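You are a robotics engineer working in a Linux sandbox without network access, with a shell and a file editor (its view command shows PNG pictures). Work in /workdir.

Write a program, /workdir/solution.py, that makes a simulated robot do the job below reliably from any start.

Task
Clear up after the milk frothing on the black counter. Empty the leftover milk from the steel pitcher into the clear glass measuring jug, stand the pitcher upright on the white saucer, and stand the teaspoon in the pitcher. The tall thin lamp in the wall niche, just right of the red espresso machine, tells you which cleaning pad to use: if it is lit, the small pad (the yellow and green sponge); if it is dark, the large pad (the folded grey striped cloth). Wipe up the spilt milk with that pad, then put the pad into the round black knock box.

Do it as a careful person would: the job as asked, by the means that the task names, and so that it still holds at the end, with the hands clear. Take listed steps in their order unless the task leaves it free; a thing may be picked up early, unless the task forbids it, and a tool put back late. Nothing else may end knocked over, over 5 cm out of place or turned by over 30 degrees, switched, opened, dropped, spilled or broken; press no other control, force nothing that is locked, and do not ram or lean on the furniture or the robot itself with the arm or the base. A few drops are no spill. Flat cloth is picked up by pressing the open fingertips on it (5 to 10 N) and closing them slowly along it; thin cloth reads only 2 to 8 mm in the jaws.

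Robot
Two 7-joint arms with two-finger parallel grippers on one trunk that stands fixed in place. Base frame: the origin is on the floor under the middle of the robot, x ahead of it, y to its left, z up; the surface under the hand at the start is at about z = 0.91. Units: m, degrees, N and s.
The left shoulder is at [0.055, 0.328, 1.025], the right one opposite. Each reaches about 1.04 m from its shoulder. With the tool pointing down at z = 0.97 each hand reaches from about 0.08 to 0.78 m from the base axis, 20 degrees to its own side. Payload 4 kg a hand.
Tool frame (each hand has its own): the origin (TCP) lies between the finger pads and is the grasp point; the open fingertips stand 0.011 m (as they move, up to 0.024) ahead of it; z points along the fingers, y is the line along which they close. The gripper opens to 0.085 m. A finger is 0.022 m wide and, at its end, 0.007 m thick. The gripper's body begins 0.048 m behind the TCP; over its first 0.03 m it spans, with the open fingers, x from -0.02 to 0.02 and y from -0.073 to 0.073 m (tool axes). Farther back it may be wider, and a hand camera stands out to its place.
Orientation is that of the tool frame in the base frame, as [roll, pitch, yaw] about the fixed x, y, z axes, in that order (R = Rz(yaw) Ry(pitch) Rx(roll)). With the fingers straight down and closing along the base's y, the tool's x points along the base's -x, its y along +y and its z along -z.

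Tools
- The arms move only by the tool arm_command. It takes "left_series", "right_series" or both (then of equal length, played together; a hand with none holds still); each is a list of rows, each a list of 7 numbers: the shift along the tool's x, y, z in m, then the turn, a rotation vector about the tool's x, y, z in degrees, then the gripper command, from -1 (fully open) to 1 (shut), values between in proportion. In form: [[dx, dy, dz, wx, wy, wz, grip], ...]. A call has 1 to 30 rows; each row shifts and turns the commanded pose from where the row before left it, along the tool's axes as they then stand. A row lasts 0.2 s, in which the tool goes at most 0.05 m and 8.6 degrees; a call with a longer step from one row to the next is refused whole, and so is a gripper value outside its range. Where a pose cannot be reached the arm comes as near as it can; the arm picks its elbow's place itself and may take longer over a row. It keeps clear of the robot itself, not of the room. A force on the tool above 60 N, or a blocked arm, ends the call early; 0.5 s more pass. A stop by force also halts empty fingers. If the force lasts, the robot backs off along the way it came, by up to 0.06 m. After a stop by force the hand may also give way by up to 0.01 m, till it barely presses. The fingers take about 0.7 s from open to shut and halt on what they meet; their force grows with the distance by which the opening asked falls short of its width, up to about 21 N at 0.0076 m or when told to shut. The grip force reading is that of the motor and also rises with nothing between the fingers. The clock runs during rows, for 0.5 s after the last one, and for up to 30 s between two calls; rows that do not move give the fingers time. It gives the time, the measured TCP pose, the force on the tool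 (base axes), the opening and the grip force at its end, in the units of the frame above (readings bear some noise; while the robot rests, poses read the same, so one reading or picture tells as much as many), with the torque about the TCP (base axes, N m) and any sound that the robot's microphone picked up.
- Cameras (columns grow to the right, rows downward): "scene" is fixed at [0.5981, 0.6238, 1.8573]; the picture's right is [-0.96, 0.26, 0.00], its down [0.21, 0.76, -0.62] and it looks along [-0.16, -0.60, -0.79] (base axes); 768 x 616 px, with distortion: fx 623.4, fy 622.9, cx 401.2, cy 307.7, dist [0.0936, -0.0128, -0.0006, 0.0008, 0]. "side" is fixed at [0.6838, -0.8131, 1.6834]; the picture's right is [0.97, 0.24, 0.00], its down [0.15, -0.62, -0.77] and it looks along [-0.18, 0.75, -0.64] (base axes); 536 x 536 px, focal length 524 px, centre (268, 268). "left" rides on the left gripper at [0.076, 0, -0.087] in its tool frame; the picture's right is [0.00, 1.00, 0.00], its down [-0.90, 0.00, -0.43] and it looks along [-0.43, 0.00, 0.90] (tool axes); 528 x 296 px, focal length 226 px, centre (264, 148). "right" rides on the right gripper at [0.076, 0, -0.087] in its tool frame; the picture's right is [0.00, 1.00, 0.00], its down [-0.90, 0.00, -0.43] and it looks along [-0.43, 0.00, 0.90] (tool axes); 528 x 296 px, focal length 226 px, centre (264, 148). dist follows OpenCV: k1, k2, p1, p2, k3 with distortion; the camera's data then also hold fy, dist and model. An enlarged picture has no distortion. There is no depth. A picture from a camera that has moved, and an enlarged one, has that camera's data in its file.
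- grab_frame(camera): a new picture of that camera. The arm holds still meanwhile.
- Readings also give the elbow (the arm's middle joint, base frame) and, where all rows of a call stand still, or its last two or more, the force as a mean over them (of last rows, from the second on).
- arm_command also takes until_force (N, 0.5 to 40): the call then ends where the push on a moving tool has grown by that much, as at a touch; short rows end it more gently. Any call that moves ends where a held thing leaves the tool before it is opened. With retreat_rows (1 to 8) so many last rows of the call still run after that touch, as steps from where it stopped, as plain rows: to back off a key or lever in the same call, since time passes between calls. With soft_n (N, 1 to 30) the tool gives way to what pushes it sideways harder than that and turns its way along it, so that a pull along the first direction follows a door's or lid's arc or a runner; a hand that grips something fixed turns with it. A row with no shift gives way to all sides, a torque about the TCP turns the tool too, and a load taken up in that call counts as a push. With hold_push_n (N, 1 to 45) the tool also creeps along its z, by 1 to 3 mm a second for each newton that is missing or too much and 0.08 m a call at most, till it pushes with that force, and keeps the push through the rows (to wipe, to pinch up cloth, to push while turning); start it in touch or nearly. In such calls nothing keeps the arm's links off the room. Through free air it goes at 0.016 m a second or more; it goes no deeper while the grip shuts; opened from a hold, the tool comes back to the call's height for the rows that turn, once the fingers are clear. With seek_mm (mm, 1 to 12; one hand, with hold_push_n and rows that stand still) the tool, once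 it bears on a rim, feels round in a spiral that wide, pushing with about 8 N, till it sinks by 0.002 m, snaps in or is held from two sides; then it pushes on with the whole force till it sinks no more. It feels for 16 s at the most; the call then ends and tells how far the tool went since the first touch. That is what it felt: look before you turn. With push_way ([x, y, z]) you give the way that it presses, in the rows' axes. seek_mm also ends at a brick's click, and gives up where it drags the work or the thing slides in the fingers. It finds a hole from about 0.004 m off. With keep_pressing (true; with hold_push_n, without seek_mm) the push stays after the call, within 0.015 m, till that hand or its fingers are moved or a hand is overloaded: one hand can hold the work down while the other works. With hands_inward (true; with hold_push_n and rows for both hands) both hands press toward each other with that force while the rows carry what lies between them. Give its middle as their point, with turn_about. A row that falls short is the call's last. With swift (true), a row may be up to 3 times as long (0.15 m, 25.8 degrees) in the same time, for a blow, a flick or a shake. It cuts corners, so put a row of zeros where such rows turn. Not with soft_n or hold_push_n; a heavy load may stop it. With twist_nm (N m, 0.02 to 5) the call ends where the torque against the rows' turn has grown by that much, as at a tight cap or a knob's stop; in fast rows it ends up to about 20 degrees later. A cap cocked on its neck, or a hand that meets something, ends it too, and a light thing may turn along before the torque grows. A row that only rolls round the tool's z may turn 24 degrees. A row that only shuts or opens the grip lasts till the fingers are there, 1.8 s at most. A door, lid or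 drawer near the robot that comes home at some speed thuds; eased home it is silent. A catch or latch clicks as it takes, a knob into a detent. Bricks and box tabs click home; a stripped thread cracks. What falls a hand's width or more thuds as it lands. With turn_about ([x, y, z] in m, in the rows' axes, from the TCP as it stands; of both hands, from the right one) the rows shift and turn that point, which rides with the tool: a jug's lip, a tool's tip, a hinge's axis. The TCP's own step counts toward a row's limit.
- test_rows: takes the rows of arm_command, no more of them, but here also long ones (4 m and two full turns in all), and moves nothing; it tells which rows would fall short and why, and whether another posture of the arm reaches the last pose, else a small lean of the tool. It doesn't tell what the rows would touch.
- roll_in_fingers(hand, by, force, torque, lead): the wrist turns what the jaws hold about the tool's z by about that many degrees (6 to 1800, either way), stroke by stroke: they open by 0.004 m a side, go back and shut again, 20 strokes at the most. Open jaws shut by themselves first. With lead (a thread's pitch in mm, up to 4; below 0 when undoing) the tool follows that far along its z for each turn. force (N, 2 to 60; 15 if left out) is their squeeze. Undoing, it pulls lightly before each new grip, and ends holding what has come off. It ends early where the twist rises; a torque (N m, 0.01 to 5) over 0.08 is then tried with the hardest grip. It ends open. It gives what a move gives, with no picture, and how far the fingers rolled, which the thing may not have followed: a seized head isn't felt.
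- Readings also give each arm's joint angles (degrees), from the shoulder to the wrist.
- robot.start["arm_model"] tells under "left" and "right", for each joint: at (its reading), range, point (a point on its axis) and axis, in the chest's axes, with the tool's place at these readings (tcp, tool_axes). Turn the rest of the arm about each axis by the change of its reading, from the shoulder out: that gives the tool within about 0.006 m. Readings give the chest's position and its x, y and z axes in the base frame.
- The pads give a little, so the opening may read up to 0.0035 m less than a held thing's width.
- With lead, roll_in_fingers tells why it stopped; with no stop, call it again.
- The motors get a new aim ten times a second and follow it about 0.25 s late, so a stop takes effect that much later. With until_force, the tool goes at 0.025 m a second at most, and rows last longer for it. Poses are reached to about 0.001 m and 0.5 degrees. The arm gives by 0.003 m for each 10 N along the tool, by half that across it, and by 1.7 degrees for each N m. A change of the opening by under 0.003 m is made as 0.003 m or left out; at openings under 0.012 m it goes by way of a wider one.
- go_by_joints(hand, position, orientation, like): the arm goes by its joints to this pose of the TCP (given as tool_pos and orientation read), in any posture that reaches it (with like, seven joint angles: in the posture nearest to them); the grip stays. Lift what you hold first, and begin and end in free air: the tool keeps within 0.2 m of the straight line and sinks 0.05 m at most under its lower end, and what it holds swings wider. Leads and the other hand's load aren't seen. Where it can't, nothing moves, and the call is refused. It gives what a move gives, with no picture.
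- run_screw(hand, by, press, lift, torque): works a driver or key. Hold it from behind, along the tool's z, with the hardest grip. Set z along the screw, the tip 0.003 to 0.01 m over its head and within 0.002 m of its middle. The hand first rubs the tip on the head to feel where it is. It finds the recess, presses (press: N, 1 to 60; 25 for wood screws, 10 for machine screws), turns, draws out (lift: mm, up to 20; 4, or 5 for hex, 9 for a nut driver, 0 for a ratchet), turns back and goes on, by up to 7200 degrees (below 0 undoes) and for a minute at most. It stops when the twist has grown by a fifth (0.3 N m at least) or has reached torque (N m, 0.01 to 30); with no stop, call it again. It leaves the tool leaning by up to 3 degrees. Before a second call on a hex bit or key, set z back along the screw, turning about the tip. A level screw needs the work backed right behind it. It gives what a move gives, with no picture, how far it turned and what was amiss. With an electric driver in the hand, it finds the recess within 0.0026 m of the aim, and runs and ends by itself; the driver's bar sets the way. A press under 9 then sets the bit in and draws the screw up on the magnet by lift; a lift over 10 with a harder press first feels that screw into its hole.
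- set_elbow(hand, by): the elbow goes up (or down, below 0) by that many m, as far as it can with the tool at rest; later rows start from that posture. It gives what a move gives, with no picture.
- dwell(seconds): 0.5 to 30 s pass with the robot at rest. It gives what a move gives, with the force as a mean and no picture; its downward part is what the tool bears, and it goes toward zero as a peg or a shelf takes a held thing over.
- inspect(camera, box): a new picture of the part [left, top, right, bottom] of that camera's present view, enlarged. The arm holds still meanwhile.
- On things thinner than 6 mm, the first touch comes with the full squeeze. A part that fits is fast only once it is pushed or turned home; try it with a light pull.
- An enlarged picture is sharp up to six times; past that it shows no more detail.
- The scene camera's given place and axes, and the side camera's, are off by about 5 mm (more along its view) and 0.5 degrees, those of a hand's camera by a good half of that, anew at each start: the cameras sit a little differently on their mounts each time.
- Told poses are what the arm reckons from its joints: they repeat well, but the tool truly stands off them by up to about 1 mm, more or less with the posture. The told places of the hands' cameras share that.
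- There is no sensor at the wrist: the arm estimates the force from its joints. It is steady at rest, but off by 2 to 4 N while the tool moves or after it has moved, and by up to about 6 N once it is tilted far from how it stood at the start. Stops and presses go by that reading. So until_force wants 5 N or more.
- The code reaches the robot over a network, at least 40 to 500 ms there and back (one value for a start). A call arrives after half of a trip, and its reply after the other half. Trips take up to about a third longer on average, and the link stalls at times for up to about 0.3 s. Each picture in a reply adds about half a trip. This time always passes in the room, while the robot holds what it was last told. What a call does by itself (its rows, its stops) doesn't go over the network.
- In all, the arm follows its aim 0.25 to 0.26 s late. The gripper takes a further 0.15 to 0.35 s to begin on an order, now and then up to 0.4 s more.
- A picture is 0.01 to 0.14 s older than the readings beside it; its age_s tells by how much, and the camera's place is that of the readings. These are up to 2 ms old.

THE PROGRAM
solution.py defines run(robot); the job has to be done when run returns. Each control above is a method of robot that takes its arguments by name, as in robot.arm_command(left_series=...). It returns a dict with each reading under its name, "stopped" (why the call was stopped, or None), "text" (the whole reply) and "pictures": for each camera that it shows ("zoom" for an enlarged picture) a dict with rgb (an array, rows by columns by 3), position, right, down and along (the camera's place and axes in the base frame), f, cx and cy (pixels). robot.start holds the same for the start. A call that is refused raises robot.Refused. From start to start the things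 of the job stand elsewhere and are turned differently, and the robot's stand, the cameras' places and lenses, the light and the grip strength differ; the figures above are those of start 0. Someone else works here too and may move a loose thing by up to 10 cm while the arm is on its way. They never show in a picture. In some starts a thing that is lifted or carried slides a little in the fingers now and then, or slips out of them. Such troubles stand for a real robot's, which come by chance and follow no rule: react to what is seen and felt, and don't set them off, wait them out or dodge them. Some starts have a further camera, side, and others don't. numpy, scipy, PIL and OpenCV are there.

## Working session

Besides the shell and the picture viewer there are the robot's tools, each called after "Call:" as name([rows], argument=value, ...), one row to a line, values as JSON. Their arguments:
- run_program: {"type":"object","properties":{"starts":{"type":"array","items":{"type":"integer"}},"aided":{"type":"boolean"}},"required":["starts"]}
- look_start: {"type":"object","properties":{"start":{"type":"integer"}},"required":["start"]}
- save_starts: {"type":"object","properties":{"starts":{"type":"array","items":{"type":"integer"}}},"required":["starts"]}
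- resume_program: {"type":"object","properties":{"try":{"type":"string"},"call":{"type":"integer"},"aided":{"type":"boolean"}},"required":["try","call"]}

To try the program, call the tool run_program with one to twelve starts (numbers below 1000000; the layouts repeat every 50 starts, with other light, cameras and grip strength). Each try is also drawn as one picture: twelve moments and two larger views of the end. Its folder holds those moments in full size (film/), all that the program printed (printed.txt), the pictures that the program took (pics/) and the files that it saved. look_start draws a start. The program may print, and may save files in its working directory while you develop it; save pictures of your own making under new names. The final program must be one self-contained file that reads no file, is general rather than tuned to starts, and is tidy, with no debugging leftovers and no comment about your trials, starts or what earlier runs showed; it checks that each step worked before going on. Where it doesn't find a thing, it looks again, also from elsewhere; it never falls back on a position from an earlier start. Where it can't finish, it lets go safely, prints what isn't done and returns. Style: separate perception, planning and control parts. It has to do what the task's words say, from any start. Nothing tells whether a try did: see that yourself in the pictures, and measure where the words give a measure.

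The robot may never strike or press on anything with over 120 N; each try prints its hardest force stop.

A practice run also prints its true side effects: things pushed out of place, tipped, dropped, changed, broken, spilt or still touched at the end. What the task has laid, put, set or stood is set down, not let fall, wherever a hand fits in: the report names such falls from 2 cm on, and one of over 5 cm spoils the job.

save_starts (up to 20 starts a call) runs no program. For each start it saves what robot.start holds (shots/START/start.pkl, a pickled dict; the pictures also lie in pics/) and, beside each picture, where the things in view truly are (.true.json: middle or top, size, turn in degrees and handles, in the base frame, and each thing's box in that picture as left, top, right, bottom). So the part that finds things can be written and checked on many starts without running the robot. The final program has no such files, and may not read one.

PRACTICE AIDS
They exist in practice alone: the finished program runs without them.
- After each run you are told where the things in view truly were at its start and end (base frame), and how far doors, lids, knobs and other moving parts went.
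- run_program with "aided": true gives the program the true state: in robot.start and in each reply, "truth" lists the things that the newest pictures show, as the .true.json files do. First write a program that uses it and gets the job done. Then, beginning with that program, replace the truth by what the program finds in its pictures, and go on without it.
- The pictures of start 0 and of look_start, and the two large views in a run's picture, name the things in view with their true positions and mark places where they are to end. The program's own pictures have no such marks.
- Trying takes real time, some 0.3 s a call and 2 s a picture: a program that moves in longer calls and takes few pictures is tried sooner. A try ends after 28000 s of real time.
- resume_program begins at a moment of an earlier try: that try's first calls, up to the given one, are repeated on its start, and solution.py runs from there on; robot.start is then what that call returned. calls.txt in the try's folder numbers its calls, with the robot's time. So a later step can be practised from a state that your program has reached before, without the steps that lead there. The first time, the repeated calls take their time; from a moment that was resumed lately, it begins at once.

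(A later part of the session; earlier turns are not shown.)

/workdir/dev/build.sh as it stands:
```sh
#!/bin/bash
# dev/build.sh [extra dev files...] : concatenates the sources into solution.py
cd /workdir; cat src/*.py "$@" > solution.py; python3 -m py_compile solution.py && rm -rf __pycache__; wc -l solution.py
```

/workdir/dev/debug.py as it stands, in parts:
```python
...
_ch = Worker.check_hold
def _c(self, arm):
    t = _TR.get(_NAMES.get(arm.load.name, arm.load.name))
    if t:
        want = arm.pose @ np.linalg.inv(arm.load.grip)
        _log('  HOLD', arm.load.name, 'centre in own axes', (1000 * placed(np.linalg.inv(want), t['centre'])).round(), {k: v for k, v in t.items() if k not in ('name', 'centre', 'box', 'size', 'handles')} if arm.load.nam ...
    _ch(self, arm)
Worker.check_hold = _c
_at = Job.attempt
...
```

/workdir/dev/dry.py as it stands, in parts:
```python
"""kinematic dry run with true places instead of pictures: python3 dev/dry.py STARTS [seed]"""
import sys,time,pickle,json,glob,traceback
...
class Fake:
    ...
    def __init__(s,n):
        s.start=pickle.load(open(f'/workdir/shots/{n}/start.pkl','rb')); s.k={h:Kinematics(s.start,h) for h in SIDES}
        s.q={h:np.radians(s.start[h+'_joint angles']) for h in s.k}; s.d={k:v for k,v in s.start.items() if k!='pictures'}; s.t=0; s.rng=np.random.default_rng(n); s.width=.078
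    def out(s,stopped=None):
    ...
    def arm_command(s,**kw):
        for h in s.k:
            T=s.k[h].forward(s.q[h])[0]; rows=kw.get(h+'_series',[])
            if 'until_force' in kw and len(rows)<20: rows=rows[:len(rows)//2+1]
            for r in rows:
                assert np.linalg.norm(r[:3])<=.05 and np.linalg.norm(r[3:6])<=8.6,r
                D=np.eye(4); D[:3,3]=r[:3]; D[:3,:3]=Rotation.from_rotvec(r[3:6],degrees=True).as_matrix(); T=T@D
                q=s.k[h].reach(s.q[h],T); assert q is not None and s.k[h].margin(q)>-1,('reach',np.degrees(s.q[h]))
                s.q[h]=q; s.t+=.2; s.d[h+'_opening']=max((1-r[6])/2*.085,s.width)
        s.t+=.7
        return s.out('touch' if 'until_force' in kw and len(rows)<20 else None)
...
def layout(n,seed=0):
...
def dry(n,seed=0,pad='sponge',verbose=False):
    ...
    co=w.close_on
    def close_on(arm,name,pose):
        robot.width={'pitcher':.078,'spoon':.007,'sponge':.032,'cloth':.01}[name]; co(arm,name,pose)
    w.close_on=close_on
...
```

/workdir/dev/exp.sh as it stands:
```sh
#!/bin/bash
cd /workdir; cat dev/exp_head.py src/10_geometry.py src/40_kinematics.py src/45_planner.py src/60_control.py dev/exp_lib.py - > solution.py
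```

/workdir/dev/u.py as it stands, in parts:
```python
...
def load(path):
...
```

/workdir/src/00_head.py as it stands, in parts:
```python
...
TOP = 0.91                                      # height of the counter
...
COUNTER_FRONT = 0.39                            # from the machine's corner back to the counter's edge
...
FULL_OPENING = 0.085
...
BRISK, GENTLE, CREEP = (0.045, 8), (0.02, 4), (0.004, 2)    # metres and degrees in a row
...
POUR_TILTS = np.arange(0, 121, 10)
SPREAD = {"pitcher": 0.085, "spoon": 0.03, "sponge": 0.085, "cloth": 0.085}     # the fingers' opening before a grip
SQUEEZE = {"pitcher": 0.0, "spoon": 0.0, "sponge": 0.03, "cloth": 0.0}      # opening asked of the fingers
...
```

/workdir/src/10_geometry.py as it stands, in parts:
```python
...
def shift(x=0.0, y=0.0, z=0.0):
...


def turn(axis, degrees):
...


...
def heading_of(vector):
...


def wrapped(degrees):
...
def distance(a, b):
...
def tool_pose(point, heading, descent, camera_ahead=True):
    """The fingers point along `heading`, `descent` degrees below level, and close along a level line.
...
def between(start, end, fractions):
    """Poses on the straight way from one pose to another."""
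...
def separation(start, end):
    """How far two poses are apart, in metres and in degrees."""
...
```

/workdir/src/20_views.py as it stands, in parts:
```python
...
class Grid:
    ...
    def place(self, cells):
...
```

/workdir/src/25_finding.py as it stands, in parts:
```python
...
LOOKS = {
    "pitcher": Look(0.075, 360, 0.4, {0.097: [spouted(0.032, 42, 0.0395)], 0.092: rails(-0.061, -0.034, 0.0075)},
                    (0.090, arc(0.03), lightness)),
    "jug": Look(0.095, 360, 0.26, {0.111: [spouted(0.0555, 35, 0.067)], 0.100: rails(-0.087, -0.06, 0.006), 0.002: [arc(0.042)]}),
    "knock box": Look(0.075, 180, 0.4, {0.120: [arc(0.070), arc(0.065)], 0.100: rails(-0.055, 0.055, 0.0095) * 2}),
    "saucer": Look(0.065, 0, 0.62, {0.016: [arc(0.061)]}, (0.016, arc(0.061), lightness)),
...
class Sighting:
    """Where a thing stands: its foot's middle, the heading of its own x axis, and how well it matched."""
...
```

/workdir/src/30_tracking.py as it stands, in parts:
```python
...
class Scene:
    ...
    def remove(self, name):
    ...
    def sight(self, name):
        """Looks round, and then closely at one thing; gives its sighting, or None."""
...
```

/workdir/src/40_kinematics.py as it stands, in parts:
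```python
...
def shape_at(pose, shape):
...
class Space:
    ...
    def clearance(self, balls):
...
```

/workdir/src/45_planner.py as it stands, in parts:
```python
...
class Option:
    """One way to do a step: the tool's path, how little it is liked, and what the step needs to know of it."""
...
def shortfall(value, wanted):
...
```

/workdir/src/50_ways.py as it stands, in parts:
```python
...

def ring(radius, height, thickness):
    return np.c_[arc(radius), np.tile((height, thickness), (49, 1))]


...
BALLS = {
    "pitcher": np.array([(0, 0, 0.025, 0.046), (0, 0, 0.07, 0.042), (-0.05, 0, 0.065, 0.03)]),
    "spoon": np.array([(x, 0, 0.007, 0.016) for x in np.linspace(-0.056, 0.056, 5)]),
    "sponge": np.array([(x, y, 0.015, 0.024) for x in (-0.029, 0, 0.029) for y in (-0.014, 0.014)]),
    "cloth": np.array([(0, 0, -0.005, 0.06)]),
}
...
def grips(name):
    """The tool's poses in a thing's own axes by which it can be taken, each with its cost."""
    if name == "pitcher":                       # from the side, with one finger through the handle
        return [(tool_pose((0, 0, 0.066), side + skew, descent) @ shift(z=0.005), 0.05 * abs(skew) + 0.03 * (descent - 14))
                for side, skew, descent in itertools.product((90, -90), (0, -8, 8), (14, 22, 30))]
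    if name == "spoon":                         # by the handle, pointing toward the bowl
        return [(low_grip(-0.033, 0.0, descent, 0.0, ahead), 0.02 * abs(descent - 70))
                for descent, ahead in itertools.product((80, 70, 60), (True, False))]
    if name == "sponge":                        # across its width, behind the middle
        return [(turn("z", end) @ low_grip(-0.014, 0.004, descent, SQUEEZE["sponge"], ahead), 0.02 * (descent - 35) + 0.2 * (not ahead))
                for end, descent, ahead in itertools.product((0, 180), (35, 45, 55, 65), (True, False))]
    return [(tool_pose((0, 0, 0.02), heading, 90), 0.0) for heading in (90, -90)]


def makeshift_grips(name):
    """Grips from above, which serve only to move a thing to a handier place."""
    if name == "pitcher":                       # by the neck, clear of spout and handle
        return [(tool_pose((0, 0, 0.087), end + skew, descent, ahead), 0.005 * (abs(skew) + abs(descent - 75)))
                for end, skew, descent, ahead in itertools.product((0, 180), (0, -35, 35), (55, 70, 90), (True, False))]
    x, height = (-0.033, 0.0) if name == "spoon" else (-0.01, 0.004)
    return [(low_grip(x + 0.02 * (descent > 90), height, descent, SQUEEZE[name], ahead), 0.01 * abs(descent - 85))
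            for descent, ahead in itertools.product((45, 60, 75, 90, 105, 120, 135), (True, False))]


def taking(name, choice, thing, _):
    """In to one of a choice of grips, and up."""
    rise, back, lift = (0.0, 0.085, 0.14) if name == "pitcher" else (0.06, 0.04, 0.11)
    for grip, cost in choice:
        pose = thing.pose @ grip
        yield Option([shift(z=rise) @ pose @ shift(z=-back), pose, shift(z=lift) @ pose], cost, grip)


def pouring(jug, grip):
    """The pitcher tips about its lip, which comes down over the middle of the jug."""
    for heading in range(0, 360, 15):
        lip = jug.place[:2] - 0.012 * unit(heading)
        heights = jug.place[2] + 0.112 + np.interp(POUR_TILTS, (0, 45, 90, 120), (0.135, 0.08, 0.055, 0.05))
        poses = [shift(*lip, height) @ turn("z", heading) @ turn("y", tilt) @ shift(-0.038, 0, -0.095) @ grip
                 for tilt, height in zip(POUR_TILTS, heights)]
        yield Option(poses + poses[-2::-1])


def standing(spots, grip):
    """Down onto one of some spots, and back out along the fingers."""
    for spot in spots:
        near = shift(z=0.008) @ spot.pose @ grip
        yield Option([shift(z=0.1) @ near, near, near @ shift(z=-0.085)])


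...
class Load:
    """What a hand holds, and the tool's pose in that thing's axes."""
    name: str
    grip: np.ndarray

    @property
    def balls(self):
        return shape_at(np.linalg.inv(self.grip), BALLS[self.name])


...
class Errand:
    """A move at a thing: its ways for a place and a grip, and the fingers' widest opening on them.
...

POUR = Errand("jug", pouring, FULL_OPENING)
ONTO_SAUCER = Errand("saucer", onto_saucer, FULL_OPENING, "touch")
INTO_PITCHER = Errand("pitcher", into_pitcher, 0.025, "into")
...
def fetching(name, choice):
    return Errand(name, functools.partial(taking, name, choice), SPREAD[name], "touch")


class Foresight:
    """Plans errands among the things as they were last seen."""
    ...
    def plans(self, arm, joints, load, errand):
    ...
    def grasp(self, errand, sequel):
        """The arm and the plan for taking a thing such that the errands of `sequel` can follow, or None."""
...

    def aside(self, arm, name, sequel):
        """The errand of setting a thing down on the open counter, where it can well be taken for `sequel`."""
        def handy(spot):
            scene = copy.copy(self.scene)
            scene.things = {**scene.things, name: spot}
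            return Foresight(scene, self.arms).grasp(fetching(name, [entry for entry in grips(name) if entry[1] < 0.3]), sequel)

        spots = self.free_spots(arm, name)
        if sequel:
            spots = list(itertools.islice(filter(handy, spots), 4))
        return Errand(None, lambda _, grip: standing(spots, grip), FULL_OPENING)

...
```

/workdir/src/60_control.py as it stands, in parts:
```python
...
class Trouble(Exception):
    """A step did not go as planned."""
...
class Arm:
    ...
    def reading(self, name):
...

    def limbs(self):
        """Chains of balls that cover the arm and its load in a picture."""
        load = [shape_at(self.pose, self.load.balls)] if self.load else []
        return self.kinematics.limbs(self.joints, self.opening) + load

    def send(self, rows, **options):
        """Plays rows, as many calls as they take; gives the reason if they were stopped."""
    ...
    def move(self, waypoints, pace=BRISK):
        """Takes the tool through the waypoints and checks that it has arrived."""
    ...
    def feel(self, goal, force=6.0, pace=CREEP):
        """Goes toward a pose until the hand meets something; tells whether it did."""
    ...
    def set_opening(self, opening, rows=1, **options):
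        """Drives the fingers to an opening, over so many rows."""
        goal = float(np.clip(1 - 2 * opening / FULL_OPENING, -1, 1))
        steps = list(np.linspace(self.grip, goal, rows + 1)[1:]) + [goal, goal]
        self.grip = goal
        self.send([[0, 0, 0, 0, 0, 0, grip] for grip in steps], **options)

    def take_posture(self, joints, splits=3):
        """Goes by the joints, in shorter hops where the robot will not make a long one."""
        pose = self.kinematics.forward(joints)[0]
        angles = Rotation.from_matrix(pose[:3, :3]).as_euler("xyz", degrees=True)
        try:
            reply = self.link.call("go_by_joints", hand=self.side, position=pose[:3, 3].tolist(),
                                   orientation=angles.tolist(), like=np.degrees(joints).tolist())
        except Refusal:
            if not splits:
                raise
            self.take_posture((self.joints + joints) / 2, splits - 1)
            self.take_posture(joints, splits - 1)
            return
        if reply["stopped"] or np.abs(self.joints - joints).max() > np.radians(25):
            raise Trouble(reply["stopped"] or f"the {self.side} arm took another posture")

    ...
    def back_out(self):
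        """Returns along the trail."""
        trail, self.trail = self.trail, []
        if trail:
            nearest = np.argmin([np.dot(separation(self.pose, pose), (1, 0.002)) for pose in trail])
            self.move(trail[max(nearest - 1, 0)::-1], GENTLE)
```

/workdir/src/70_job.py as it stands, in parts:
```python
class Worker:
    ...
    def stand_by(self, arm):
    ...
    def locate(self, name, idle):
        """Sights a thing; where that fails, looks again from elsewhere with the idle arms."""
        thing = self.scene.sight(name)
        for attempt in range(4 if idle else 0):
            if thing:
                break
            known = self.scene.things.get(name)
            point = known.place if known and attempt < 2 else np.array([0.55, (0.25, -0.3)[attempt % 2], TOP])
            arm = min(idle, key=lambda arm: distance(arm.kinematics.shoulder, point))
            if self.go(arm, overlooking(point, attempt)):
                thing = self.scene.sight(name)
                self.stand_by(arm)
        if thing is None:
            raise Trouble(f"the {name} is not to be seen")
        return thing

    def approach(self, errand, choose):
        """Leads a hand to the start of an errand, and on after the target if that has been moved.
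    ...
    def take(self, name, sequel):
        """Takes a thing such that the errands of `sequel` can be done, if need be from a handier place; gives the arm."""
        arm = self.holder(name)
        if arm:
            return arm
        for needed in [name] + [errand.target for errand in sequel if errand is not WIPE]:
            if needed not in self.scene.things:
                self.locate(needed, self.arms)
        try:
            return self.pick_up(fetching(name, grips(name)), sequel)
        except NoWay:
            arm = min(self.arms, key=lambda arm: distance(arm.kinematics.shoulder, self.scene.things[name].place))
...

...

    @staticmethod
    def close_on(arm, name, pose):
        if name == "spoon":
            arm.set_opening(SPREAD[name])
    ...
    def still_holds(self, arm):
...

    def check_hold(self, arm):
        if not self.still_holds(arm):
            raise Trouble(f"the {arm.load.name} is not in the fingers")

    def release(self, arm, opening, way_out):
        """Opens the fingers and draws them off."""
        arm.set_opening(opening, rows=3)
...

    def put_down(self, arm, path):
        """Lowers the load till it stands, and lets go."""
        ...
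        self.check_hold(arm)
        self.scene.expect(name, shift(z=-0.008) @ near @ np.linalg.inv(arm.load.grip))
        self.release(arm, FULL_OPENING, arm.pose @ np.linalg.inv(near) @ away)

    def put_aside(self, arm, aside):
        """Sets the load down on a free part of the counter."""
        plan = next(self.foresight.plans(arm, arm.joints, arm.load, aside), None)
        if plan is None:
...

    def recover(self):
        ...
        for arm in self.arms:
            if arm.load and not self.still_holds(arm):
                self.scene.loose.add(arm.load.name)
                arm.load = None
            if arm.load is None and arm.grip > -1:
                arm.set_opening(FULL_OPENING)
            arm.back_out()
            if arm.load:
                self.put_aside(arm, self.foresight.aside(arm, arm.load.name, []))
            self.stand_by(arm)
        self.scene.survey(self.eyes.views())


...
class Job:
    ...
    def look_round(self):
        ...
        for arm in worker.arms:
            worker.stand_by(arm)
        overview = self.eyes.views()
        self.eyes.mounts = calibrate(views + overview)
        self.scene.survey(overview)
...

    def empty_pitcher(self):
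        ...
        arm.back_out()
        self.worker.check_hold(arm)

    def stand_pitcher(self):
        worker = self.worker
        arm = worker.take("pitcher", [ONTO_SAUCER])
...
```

```bash
cd /workdir && cp -r src /tmp/src_v1 && python3 - <<'EOF'
import re
def sub(path, old, new, count=1):
    s=open(path).read(); assert old in s,(path,old); open(path,'w').write(s.replace(old,new,count))
H='src/00_head.py'; W='src/50_ways.py'; J='src/70_job.py'; C='src/60_control.py'
s=open(H).read(); i=s.index('SPREAD = {'); open(H,'w').write(s[:i]+'SKIM = 0.008                                    # how high a thing hangs just before it is set down\n\n\n')
sub(W,'''def ring(radius, height, thickness):''','''@dataclass(frozen=True)
class Pinch:
    """The fingers' opening before a grip, the opening asked of them, and the range that they read in it."""
    spread: float
    squeeze: float
    reads: tuple


PINCHES = {
    "pitcher": Pinch(0.026, 0.0, (0.003, 0.012)),
    "pitcher's neck": Pinch(FULL_OPENING, 0.0, (0.05, 0.078)),
    "spoon": Pinch(0.03, 0.0, (0.002, 0.014)),
    "sponge": Pinch(FULL_OPENING, 0.03, (0.03, 0.05)),
    "cloth": Pinch(FULL_OPENING, 0.0, (0.0015, 0.03)),
}


def ring(radius, height, thickness):''')
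sub(W,'''    if name == "pitcher":                       # from the side, with one finger through the handle
        return [(tool_pose((0, 0, 0.066), side + skew, descent) @ shift(z=0.005), 0.05 * abs(skew) + 0.03 * (descent - 14))
                for side, skew, descent in itertools.product((90, -90), (0, -8, 8), (14, 22, 30))]''',
'''    if name == "pitcher":                       # by the handle's strap, which leans a little; it hangs on the inner finger
        strap = shift(-0.068, 0, 0.0695) @ turn("y", 6)
        return [(strap @ tool_pose((0, 0, -0.0002 * descent), side, descent) @ shift(z=0.003), 0.03 * (descent - 10))
                for side, descent in itertools.product((90, -90), (10, 17, 24, 30))]''')
sub(W,'SQUEEZE["sponge"]','PINCHES[name].squeeze'); sub(W,'SQUEEZE[name]','PINCHES[name].squeeze')
sub(W,'which serve only to move a thing to a handier place','which serve only to shunt a thing to a handier place')
s=open(W).read(); i=s.index('def taking('); j=s.index('def pouring(')
open(W,'w').write(s[:i]+'''def standoff(name, pose):
    """Where the hand is before it goes in to a grip."""
    rise, back = (0.0, 0.085) if name == "pitcher" else (0.06, 0.04)
    return shift(z=rise) @ pose @ shift(z=-back)


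def taking(name, choice, thing, _):
    """In to one of a choice of grips, and up."""
    for grip, cost in choice:
        pose = thing.pose @ grip
        yield Option([standoff(name, pose), pose, shift(z=0.14 if name == "pitcher" else 0.11) @ pose], cost, grip)


def shunting(name, spots, thing, _):
    """In to a makeshift grip, just over the counter to one of some spots, and out."""
    for (grip, cost), spot in itertools.product(makeshift_grips(name), spots):
        carry = [shift(z=SKIM) @ pose @ grip for pose in between(thing.pose, spot.pose, np.linspace(0, 1, 5))]
        yield Option([standoff(name, thing.pose @ grip), thing.pose @ grip, *carry, standoff(name, spot.pose @ grip)], cost, grip)


'''+s[j:])
sub(W,'near = shift(z=0.008) @ spot.pose @ grip','near = shift(z=SKIM) @ spot.pose @ grip')
sub(W,'''    """What a hand holds, and the tool's pose in that thing's axes."""
    name: str
    grip: np.ndarray
''','''    """What a hand holds, the tool's pose in that thing's axes, and how the fingers are set."""
    name: str
    grip: np.ndarray
    pinch: Pinch = None
''')
sub(W,'''POUR = Errand("jug", pouring, FULL_OPENING)
ONTO_SAUCER = Errand("saucer", onto_saucer, FULL_OPENING, "touch")''','''POUR = Errand("jug", pouring, 0.01)
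ONTO_SAUCER = Errand("saucer", onto_saucer, PINCHES["pitcher"].spread, "touch")''')
sub(W,'SPREAD[name], "touch")','PINCHES[name].spread, "touch")')
s=open(W).read(); i=s.index('    def aside(')
open(W,'w').write(s[:i]+'''    def shunt(self, name, sequel, pinch):
        """The errand of moving a thing along the counter to where it can well be taken for `sequel`."""
        def within_reach(spot):
            gaps = [space.clearance(shape_at(pose, BALLS[name])) for pose in between(thing.pose, spot.pose, np.linspace(0, 1, 12))]
            return min(gaps) > min(0.008, gaps[0] - 0.002)

        def handy(spot):
            scene = copy.copy(self.scene)
            scene.things = {**scene.things, name: spot}
            return Foresight(scene, self.arms).grasp(fetching(name, [entry for entry in grips(name) if entry[1] < 0.3]), sequel)

        thing = self.scene.things[name]
        arm = nearest(self.arms, thing.place)
        space = self.space(arm, [name, "spill"])
        spots = filter(handy, itertools.islice(filter(within_reach, self.free_spots(arm, name, thing.place)), 60))
        return Errand(name, functools.partial(shunting, name, list(itertools.islice(spots, 4))), pinch.spread, "touch")

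    def aside(self, arm):
        """The errand of setting the load down on the open counter."""
        spots = self.free_spots(arm, arm.load.name, arm.pose[:3, 3])[:60]
        return Errand(None, lambda _, grip: standing(spots, grip), arm.load.pinch.spread)

    def free_spots(self, arm, name, near):
        """Spots with room round them; those that are handy for an arm and near a point come first."""
        space, shoulder, spots = self.space(arm, [name]), arm.kinematics.shoulder, []
        pointing = heading_of(grips(name)[0][0][:2, 2]) if name != "cloth" else 0
        edge = self.scene.machine[0] - COUNTER_FRONT
        for x, y in itertools.product(np.arange(edge + 0.1, edge + 0.46, 0.05), np.arange(-0.55, 0.46, 0.05)):
            reach = distance((x, y), shoulder)
            room = space.clearance(np.array([(x, y, TOP, LOOKS[name].size)]))
            for slant in (0, 180, -40, 40, 140, 220) if room > 0.01 else ():
                yaw = heading_of(np.array((x, y)) - shoulder[:2]) - pointing + slant
                cost = abs(reach - 0.55) + 0.2 * shortfall(room, 0.1) + 0.001 * abs(wrapped(2 * slant)) / 2
                spots.append((cost + distance((x, y), near), Sighting(np.array([x, y, TOP]), yaw, 0.0)))
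        return [spot for _, spot in sorted(spots, key=lambda entry: entry[0])]


def nearest(arms, point):
    return min(arms, key=lambda arm: distance(arm.kinematics.shoulder, point))


''')
sub(J,'arm = min(idle, key=lambda arm: distance(arm.kinematics.shoulder, point))','arm = nearest(idle, point)')
s=open(J).read(); i=s.index('        try:\n            return self.pick_up('); j=s.index('    def check_hold(')
open(J,'w').write(s[:i]+'''        try:
            return self.pick_up(name, sequel)
        except NoWay:
            self.shunt(name, sequel)
            return self.pick_up(name, sequel)

    def pick_up(self, name, sequel):
        arm, (pose, lifted) = self.seize(fetching(name, grips(name)), sequel, PINCHES[name])
        arm.trail = [lifted, pose]
        arm.back_out()
        self.check_hold(arm)
        return arm

    def shunt(self, name, sequel):
        """Moves a thing along the counter to where it can be picked up."""
        pinch = PINCHES["pitcher's neck" if name == "pitcher" else name]
        arm, (_, *carry, away) = self.seize(self.foresight.shunt(name, sequel, pinch), [], pinch)
        arm.trail = []
        arm.move(carry, GENTLE)
        self.put_down(arm, (carry[-1], carry[-1], away))

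    def seize(self, errand, sequel, pinch):
        """Closes a hand on the target of an errand; gives the arm and the path from the grip on."""
        name = errand.target
        arm, (start, pose, *rest) = self.approach(errand, lambda: self.foresight.grasp(errand, sequel))
        arm.trail = [start, pose]
        arm.move([start], GENTLE)
        arm.set_opening(pinch.spread)
        self.close_on(arm, name, pose, pinch.squeeze)
        arm.load = Load(name, np.linalg.inv(self.scene.things[name].pose) @ arm.pose, pinch)
        self.check_hold(arm)
        self.scene.remove(name)
        return arm, [pose, *rest]

    @staticmethod
    def close_on(arm, name, pose, squeeze):
        if name == "spoon":
            arm.move([shift(z=0.007) @ pose], GENTLE)
            if not arm.feel(shift(z=-0.012) @ pose):
                raise Trouble("the fingers did not meet the counter")
            arm.move([shift(z=0.002) @ arm.pose], CREEP)
            arm.set_opening(squeeze, rows=3)
        elif name == "cloth":
            arm.move([shift(z=0.012) @ pose], GENTLE)
            if not arm.feel(shift(z=-0.02) @ pose):
                raise Trouble("the fingers did not meet the cloth")
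            arm.set_opening(squeeze, rows=15, hold_push_n=7)
        else:
            arm.move([pose], GENTLE)
            arm.set_opening(squeeze, rows=3)

'''+s[j:])
sub(J,'''    def check_hold(self, arm):
        if not self.still_holds(arm):''','''    @staticmethod
    def check_hold(arm):
        if not arm.holds():''')
sub(J,'''shift(z=-0.008) @ near @ np.linalg.inv(arm.load.grip))
        self.release(arm, FULL_OPENING,''','''shift(z=-SKIM) @ near @ np.linalg.inv(arm.load.grip))
        self.release(arm, arm.load.pinch.spread,''')
sub(J,'''    def put_aside(self, arm, aside):
        """Sets the load down on a free part of the counter."""
        plan = next(self.foresight.plans(arm, arm.joints, arm.load, aside), None)''','''    def put_aside(self, arm):
        """Sets the load down on a free part of the counter."""
        plan = next(self.foresight.plans(arm, arm.joints, arm.load, self.foresight.aside(arm)), None)''')
sub(J,'''            if arm.load and not self.still_holds(arm):
                self.scene.loose.add(arm.load.name)
                arm.load = None
            if arm.load is None and arm.grip > -1:
                arm.set_opening(FULL_OPENING)
            arm.back_out()
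            if arm.load:
                self.put_aside(arm, self.foresight.aside(arm, arm.load.name, []))
            self.stand_by(arm)''','''            if arm.load and not arm.holds():
                self.scene.loose.add(arm.load.name)
                arm.set_opening(arm.load.pinch.spread)
                arm.load = None
            arm.back_out()
            if arm.load:
                self.put_aside(arm)
            arm.set_opening(FULL_OPENING)
            self.stand_by(arm)''')
sub(J,'''        self.worker.check_hold(arm)

    def stand_pitcher''','''        self.worker.check_hold(arm)
        self.scene.sight("jug")

    def stand_pitcher''')
sub(C,'''    def limbs(self):''','''    def holds(self):
        """Whether the fingers still bear on the load."""
        low, high = self.load.pinch.reads
        return low < self.opening < high and self.reading("grasp_force") > 2.5

    def limbs(self):''')
sub(C,'''        steps = list(np.linspace(self.grip, goal, rows + 1)[1:]) + [goal, goal]
        self.grip = goal
        self.send([[0, 0, 0, 0, 0, 0, grip] for grip in steps], **options)''','''        if goal != self.grip:
            steps = list(np.linspace(self.grip, goal, rows + 1)[1:]) + [goal, goal]
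            self.grip = goal
            self.send([[0, 0, 0, 0, 0, 0, grip] for grip in steps], **options)''')
sub(C,'splits=3','splits=4')
sub(C,"            nearest = np.argmin([np.dot(separation(self.pose, pose), (1, 0.002)) for pose in trail])\n            self.move(trail[max(nearest - 1, 0)::-1], GENTLE)","            here = np.argmin([np.dot(separation(self.pose, pose), (1, 0.002)) for pose in trail])\n            self.move(trail[max(here - 1, 0)::-1], GENTLE)")
D='dev/dry.py'
sub(D,'''    def close_on(arm,name,pose):
        robot.width={'pitcher':.078,'spoon':.007,'sponge':.032,'cloth':.01}[name]; co(arm,name,pose)''','''    def close_on(arm,name,pose,sq):
        robot.width={'pitcher':.006 if arm.opening<.05 else .065,'spoon':.007,'sponge':.032,'cloth':.01}[name]; co(arm,name,pose,sq)''')
sub(D,"max((1-r[6])/2*.085,s.width)","max((1-r[6])/2*.085,s.width); s.d[h+'_grasp_force']=20*((1-r[6])/2*.085<s.width); s.width*=(1-r[6])/2*.085<s.width or r[6]>=s.last.get(h,-1); s.last[h]=r[6]")
sub(D,"s.width=.078","s.width=0; s.last={}")
sub('dev/debug.py',"    _ch(self, arm)\nWorker.check_hold = _c","    _ch(arm)\nWorker.check_hold = _c")
EOF
dev/dry2.sh 0 40 0
```

```text
0 0: cpu 5 sim 190 r1.7/2[0.4] r0.5/1 r0.6/4 r0.5/1[0.2] r0.5/2 l0.7/1[0.2] l0.3/1 l1.5/2[0.4]
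1 0: cpu 12 sim 201 r0.7/1 r0.8/2 r0.5/2 r0.4/2 r0.7/2 r0.7/2 l0.9/1[0.4] l0.3/1 l1.0/2[0.4]
2 0: cpu 8 sim 200 r0.5/1 r0.7/5 r0.6/1 r0.7/4 r0.6/2 l0.6/1[0.2] l0.6/1 l1.1/2[0.4]
3 0: cpu 9 sim 182 r0.9/2 r0.5/2 r0.4/1 r0.7/4 r0.7/2 l1.4/1[0.6] l0.3/1 l1.3/2[0.6]
4 0: cpu 6 sim 183 r0.8/2 r0.4/1 r0.5/2 r0.8/2 r0.7/2 l0.9/1[0.2] l0.4/1 l1.6/2[0.9]
5 0: cpu 19 sim 167 r0.7/1 r0.5/1 r0.5/1 r0.3/2 r0.7/2 r0.7/1[0.4] r0.6/1 r2.6/2[0.8]
6 0: cpu 6 sim 185 r0.6/4 r0.6/5 r0.5/1 r0.6/3 r0.7/2 l0.7/1[0.2] l0.5/1 l1.0/2[0.4]
7 0: cpu 14 sim 184 r1.7/1[0.6] r0.8/1 r0.5/4 r0.8/2 r0.7/2 l1.3/1[0.6] l0.5/1 l2.9/1[0.8]
8 0: cpu 14 sim 205 r0.3/1 r1.4/4[0.2] r0.5/1 r0.7/5 r0.7/2[0.2] r0.9/2 l0.9/1[0.4] l0.5/1 l1.2/2[0.4]
9 0: empty_pitcher: no arm has a way to the pitcher
    cpu 6 sim 39 r0.3/1
10 0: cpu 10 sim 210 r1.1/4[0.2] r0.5/2 r0.6/2 r0.8/3[0.2] r0.8/1[0.2] r0.9/2 l1.4/1[0.4] l0.4/1 l1.2/2[0.5]
11 0: cpu 6 sim 179 r0.5/4 r0.5/2 r0.5/2 r0.4/2 r0.7/2 l1.1/2[0.2] l0.6/4 l1.0/2[0.4]
12 0: cpu 6 sim 190 l0.6/4 l0.6/5 l0.5/1 l0.4/2 l1.0/4[0.1] l0.9/1 l0.4/1 l1.1/4[0.3]
13 0: cpu 6 sim 176 r1.0/2 r0.5/2 r0.5/2 r0.6/2 r0.7/2 l0.6/1[0.2] l0.2/1 l1.4/2[0.4]
14 0: cpu 11 sim 203 r0.6/1 r0.5/2 r0.5/2 r0.7/2 r0.8/1[0.2] r1.0/2 l1.3/1[0.4] l0.6/1 l2.0/2[1.0]
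15 0: cpu 5 sim 190 r1.8/2[0.6] r0.6/4 r0.5/1 r0.5/1 r0.7/2 l0.8/1[0.2] l0.3/1 l1.5/1[0.4]
16 0: cpu 7 sim 171 l1.6/2[0.4] l0.6/1 l0.5/2 l0.5/1 l1.2/2[0.1] l0.7/1[0.2] l0.6/1 l1.2/2[0.4]
17 0: cpu 13 sim 205 r0.3/1 r1.4/4[0.4] r0.5/1 r0.6/2 r0.5/1[0.2] r0.8/2 l1.2/1[0.6] l0.6/1 l1.4/2[0.5]
18 0: cpu 6 sim 183 r0.9/2 r0.6/2 r0.4/2 r0.8/4 r0.7/2 l0.5/1 l0.3/1 l0.9/4[0.3]
19 0: cpu 6 sim 202 r1.1/4 r0.7/1 r1.9/1 r0.7/5 r0.8/2 r1.0/1[0.4] r0.5/2 r1.2/2[0.7]
20 0: cpu 7 sim 188 r0.6/2 r0.9/5 r0.5/1 r0.8/2 r0.6/2 l1.3/1[0.6] l0.4/1 l1.2/2[0.5]
21 0: cpu 26 sim 209 r0.3/1 r1.0/3 r0.5/1 r0.3/2 r0.6/2 r0.6/2 l0.6/1[0.2] l0.4/1 l1.4/2[0.4]
22 0: cpu 12 sim 165 r1.0/4 r0.6/1 r0.4/1 r0.5/2 r0.8/2 l0.7/1[0.4] l0.3/1 l2.4/2[0.9]
23 0: cpu 16 sim 197 r0.5/1 r0.6/6 r0.6/1 r0.7/3 r0.7/2 l0.7/1 l1.2/2 l1.0/2[0.3]
24 0: cpu 25 sim 205 r0.3/1 r1.7/3[0.4] r0.5/1 r0.2/2 r0.5/2 r0.7/2 l0.8/2 l0.6/2 l0.9/2[0.3]
25 0: empty_pitcher: no arm has a way to the pitcher
    cpu 6 sim 36 r0.4/1
26 0: cpu 9 sim 198 r0.6/2 r0.6/2 r0.5/2 r0.7/5 r0.7/2 l0.9/1[0.4] l0.4/1 l1.4/2[0.4]
27 0: cpu 6 sim 168 r0.9/4 r0.5/1 r0.5/1 r0.2/1 r0.7/2 l0.5/1 l0.4/1 l1.0/4[0.3]
28 0: cpu 7 sim 195 r0.5/1 r0.6/5 r0.5/1 r0.7/3 r0.6/2 l1.0/1[0.6] l0.4/1 l1.5/3[0.7]
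29 0: cpu 8 sim 178 l0.9/3 l0.4/1 l0.4/2 r0.6/1 r0.7/2 l1.2/1[0.4] l0.4/1 l1.1/2[0.7]
30 0: cpu 7 sim 168 r0.8/2 r0.7/1 r0.4/2 r0.5/2[0.2] r0.5/2 l0.8/1 l0.4/1 l0.8/2[0.3]
31 0: cpu 29 sim 233 r0.3/1 r0.9/2 r0.6/1 r0.4/1 l0.3/1 l1.4/4[0.1] l0.5/1 l0.4/2 l1.6/2[0.7]
32 0: cpu 9 sim 196 r0.9/2 r0.7/5 r0.6/5 r0.3/2 r0.7/2 l0.8/1 l0.4/1 l1.1/2[0.3]
33 0: cpu 9 sim 178 r1.3/4[0.4] r0.8/2 r0.6/2 r0.5/1 r0.8/2 l0.8/1[0.4] l0.3/1 l1.2/2[0.7]
34 0: cpu 7 sim 184 r1.5/4 r0.5/1 r0.5/1 r0.7/2[0.2] r0.4/2 l1.0/1[0.4] l0.5/1 l1.4/2[0.5]
35 0: cpu 8 sim 168 r1.5/2[0.6] r0.6/1 r0.4/2 r0.6/2 r0.7/2 l0.9/1[0.4] l0.3/1 l1.0/2[0.4]
36 0: cpu 6 sim 187 r1.7/2[0.6] r0.6/1 r0.4/2 r0.7/1[0.2] r0.9/2 l0.9/1[0.6] l0.6/1 l1.2/2[0.6]
37 0: cpu 10 sim 195 r0.5/1 r0.6/5 r0.6/1 r0.9/1[0.2] r1.0/2 l0.8/2[0.2] l0.6/1 l1.3/3[0.4]
38 0: cpu 14 sim 213 r0.3/1 r0.9/4 r0.6/2 r0.6/1 r0.7/4 r0.7/2 l0.5/1 l0.4/1 l0.8/2[0.3]
39 0: cpu 7 sim 178 l1.4/2[0.4] l0.4/1 l0.5/2 r0.6/2 r0.7/2 l0.5/1 l0.5/1 l0.8/2[0.3]
```

```bash
cd /workdir && cat > /tmp/t.py <<'EOF'
import sys; sys.argv=['x']
__name__='x'
exec(open('/workdir/dev/dry.py').read())
ATTEMPTS=1
_g=Foresight.grasp
def g(self,errand,sequel):
    t=time.time(); r=_g(self,errand,sequel); th=self.scene.things[errand.target]
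    print('grasp',errand.target,th.place.round(3),round(th.yaw),len(sequel),r and (r[0].side,round(r[1].cost,2)),'%.1fs'%(time.time()-t),[a.pose[:3,3].round(2) for a in self.arms]); return r
Foresight.grasp=g
for n in (9,25): print(layout(n)[0]); dry(n)
EOF
python3 /tmp/t.py 2>&1 | cut -c1-420
```

```text
{'pitcher': array([ 0.4321, -0.2955, 93.    ]), 'jug': array([ 0.6447, -0.0094, 65.    ]), 'saucer': array([ 0.678, -0.362, 16.   ]), 'spoon': array([ 0.332, -0.087, 53.   ]), 'knock box': array([  0.654,   0.192, 198.   ]), 'sponge': array([ 0.4963,  0.315 , 92.5448]), 'cloth': array([  0.4313,   0.4307, 103.6576])}
9 0: grasp pitcher [ 0.432 -0.296  0.91 ] 93 2 None 0.0s [array([0.4 , 0.37, 1.33]), array([ 0.4 , -0.37,  1.33])]
grasp pitcher [ 0.438 -0.3    0.91 ] -87 2 None 0.0s [array([0.4 , 0.37, 1.33]), array([ 0.4 , -0.37,  1.33])]
grasp pitcher [ 0.438 -0.3    0.91 ] 93 2 None 0.0s [array([0.4 , 0.37, 1.33]), array([ 0.4 , -0.37,  1.33])]
grasp pitcher [ 0.488 -0.25   0.91 ] -80 2 None 0.0s [array([0.4 , 0.37, 1.33]), array([ 0.4 , -0.37,  1.33])]
grasp pitcher [ 0.488 -0.25   0.91 ] 100 2 None 0.0s [array([0.4 , 0.37, 1.33]), array([ 0.4 , -0.37,  1.33])]
grasp pitcher [ 0.488 -0.3    0.91 ] -87 2 None 0.0s [array([0.4 , 0.37, 1.33]), array([ 0.4 , -0.37,  1.33])]
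grasp pitcher [ 0.488 -0.3    0.91 ] 93 2 None 0.0s [array([0.4 , 0.37, 1.33]), array([ 0.4 , -0.37,  1.33])]
grasp pitcher [ 0.438 -0.25   0.91 ] -79 2 None 0.0s [array([0.4 , 0.37, 1.33]), array([ 0.4 , -0.37,  1.33])]
grasp pitcher [ 0.438 -0.25   0.91 ] 101 2 None 0.0s [array([0.4 , 0.37, 1.33]), array([ 0.4 , -0.37,  1.33])]
grasp pitcher [ 0.438 -0.3    0.91 ] -127 2 ('right', np.float64(1.1)) 0.7s [array([0.4 , 0.37, 1.33]), array([ 0.4 , -0.37,  1.33])]
grasp pitcher [ 0.438 -0.3    0.91 ] -47 2 None 0.0s [array([0.4 , 0.37, 1.33]), array([ 0.4 , -0.37,  1.33])]
grasp pitcher [ 0.438 -0.3    0.91 ] 53 2 ('left', np.float64(0.82)) 3.2s [array([0.4 , 0.37, 1.33]), array([ 0.4 , -0.37,  1.33])]
grasp pitcher [ 0.438 -0.3    0.91 ] 133 2 ('right', np.float64(1.14)) 0.9s [array([0.4 , 0.37, 1.33]), array([ 0.4 , -0.37,  1.33])]
grasp pitcher [ 0.488 -0.2    0.91 ] -74 2 None 0.0s [array([0.4 , 0.37, 1.33]), array([ 0.4 , -0.37,  1.33])]
grasp pitcher [ 0.488 -0.2    0.91 ] 106 2 None 0.0s [array([0.4 , 0.37, 1.33]), array([ 0.4 , -0.37,  1.33])]
grasp pitcher [ 0.438 -0.35   0.91 ] -94 2 None 0.0s [array([0.4 , 0.37, 1.33]), array([ 0.4 , -0.37,  1.33])]
grasp pitcher [ 0.438 -0.35   0.91 ] 86 2 None 0.0s [array([0.4 , 0.37, 1.33]), array([ 0.4 , -0.37,  1.33])]
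grasp pitcher [ 0.488 -0.25   0.91 ] -120 2 ('right', np.float64(0.89)) 1.5s [array([0.4 , 0.37, 1.33]), array([ 0.4 , -0.37,  1.33])]
grasp pitcher [ 0.432 -0.296  0.91 ] 93 0 ('right', np.float64(0.3)) 0.7s [array([0.4 , 0.37, 1.33]), array([ 0.4 , -0.37,  1.33])]
grasp pitcher [ 0.438 -0.3    0.91 ] 53 2 None 0.0s [array([0.4 , 0.37, 1.33]), array([ 0.42, -0.32,  1.06])]
empty_pitcher: no arm has a way to the pitcher
Not done: empty the pitcher into the jug; stand the pitcher on the saucer; stand the teaspoon in the pitcher; wipe up the spilt milk; put the pad into the knock box
    cpu 7 sim 39 r0.3/1
{'pitcher': array([  0.432,  -0.34 , 104.   ]), 'jug': array([ 0.6787,  0.1687, 74.    ]), 'saucer': array([   0.62 ,   -0.339, -100.   ]), 'spoon': array([ 0.555, -0.082, 73.   ]), 'knock box': array([  0.698,   0.419, -33.   ]), 'sponge': array([  0.511 ,   0.288 , -96.4108]), 'cloth': array([0.431, 0.431, 0.   ])}
25 0: grasp pitcher [ 0.432 -0.34   0.91 ] 104 2 None 0.0s [array([0.4 , 0.37, 1.33]), array([ 0.4 , -0.37,  1.33])]
grasp pitcher [ 0.438 -0.35   0.91 ] -94 2 None 0.0s [array([0.4 , 0.37, 1.33]), array([ 0.4 , -0.37,  1.33])]
grasp pitcher [ 0.438 -0.35   0.91 ] 86 2 None 0.0s [array([0.4 , 0.37, 1.33]), array([ 0.4 , -0.37,  1.33])]
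grasp pitcher [ 0.538 -0.55   0.91 ] -116 2 None 0.0s [array([0.4 , 0.37, 1.33]), array([ 0.4 , -0.37,  1.33])]
grasp pitcher [ 0.538 -0.55   0.91 ] 64 2 None 0.0s [array([0.4 , 0.37, 1.33]), array([ 0.4 , -0.37,  1.33])]
grasp pitcher [ 0.438 -0.3    0.91 ] -87 2 None 0.0s [array([0.4 , 0.37, 1.33]), array([ 0.4 , -0.37,  1.33])]
grasp pitcher [ 0.438 -0.3    0.91 ] 93 2 None 0.0s [array([0.4 , 0.37, 1.33]), array([ 0.4 , -0.37,  1.33])]
grasp pitcher [ 0.438 -0.4    0.91 ] -102 2 None 0.0s [array([0.4 , 0.37, 1.33]), array([ 0.4 , -0.37,  1.33])]
grasp pitcher [ 0.438 -0.4    0.91 ] 78 2 None 0.0s [array([0.4 , 0.37, 1.33]), array([ 0.4 , -0.37,  1.33])]
grasp pitcher [ 0.388 -0.35   0.91 ] -95 2 None 0.0s [array([0.4 , 0.37, 1.33]), array([ 0.4 , -0.37,  1.33])]
grasp pitcher [ 0.388 -0.35   0.91 ] 85 2 None 0.0s [array([0.4 , 0.37, 1.33]), array([ 0.4 , -0.37,  1.33])]
grasp pitcher [ 0.438 -0.45   0.91 ] -109 2 None 0.0s [array([0.4 , 0.37, 1.33]), array([ 0.4 , -0.37,  1.33])]
grasp pitcher [ 0.438 -0.45   0.91 ] 71 2 None 0.0s [array([0.4 , 0.37, 1.33]), array([ 0.4 , -0.37,  1.33])]
grasp pitcher [ 0.488 -0.5    0.91 ] -113 2 None 0.0s [array([0.4 , 0.37, 1.33]), array([ 0.4 , -0.37,  1.33])]
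grasp pitcher [ 0.488 -0.5    0.91 ] 67 2 None 0.0s [array([0.4 , 0.37, 1.33]), array([ 0.4 , -0.37,  1.33])]
grasp pitcher [ 0.388 -0.3    0.91 ] -86 2 None 0.0s [array([0.4 , 0.37, 1.33]), array([ 0.4 , -0.37,  1.33])]
grasp pitcher [ 0.388 -0.3    0.91 ] 94 2 None 0.0s [array([0.4 , 0.37, 1.33]), array([ 0.4 , -0.37,  1.33])]
grasp pitcher [ 0.438 -0.35   0.91 ] -134 2 ('right', np.float64(1.11)) 0.8s [array([0.4 , 0.37, 1.33]), array([ 0.4 , -0.37,  1.33])]
grasp pitcher [ 0.438 -0.35   0.91 ] -54 2 None 0.0s [array([0.4 , 0.37, 1.33]), array([ 0.4 , -0.37,  1.33])]
grasp pitcher [ 0.438 -0.35   0.91 ] 46 2 ('left', np.float64(0.78)) 2.9s [array([0.4 , 0.37, 1.33]), array([ 0.4 , -0.37,  1.33])]
grasp pitcher [ 0.438 -0.35   0.91 ] 126 2 ('right', np.float64(1.14)) 0.9s [array([0.4 , 0.37, 1.33]), array([ 0.4 , -0.37,  1.33])]
grasp pitcher [ 0.438 -0.25   0.91 ] -79 2 None 0.0s [array([0.4 , 0.37, 1.33]), array([ 0.4 , -0.37,  1.33])]
grasp pitcher [ 0.438 -0.25   0.91 ] 101 2 None 0.0s [array([0.4 , 0.37, 1.33]), array([ 0.4 , -0.37,  1.33])]
grasp pitcher [ 0.488 -0.55   0.91 ] -118 2 ('left', np.float64(1.92)) 0.9s [array([0.4 , 0.37, 1.33]), array([ 0.4 , -0.37,  1.33])]
grasp pitcher [ 0.432 -0.34   0.91 ] 104 0 ('right', np.float64(0.36)) 0.5s [array([0.4 , 0.37, 1.33]), array([ 0.4 , -0.37,  1.33])]
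grasp pitcher [ 0.438 -0.35   0.91 ] 46 2 None 0.0s [array([0.4 , 0.37, 1.33]), array([ 0.42, -0.37,  1.06])]
empty_pitcher: no arm has a way to the pitcher
Not done: empty the pitcher into the jug; stand the pitcher on the saucer; stand the teaspoon in the pitcher; wipe up the spilt milk; put the pad into the knock box
    cpu 6 sim 36 r0.4/1
```

```bash
cd /workdir && python3 - <<'EOF'
def sub(path, old, new, count=1):
    s=open(path).read(); assert old in s,(path,old); open(path,'w').write(s.replace(old,new,count))
J='src/70_job.py'
sub(J,'''    @staticmethod
    def close_on''','''    @staticmethod
    def close_on''')
sub(J,'''        """Opens the fingers and draws them off."""''','''        """Opens the fingers, draws them off and takes the arm out of the way."""''')
sub(J,'''        arm.back_out()
        arm.set_opening(FULL_OPENING)

    def put_down''','''        arm.back_out()
        arm.set_opening(FULL_OPENING)
        self.stand_by(arm)

    def put_down''')
sub(J,'''@ away)
        worker.stand_by(arm)
''','''@ away)
''')
sub(J,'''above)
        worker.stand_by(arm)
''','''above)
''')
EOF
timeout 300 python3 dev/dry.py "[9,25,31]" | cut -c1-200; dev/build.sh dev/debug.py
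```

```text
9 0: All done.
    cpu 13 sim 214 r0.3/1 l0.8/3 l0.3/1 l0.5/1 r0.5/1 r0.8/1 l0.5/1 l0.3/1 l1.5/2[0.3]
25 0: All done.
    cpu 13 sim 193 r0.4/1 l0.8/3 l0.4/1 l0.5/2 r0.3/1 r0.7/2 l0.5/1 l0.3/1 l0.9/2[0.3]
31 0: All done.
    cpu 15 sim 230 r0.3/1 r0.9/4 r0.5/1 r0.3/1 r0.4/2 r0.8/2 l0.5/1 l0.4/2 l1.6/2[0.7]
1728 solution.py
```

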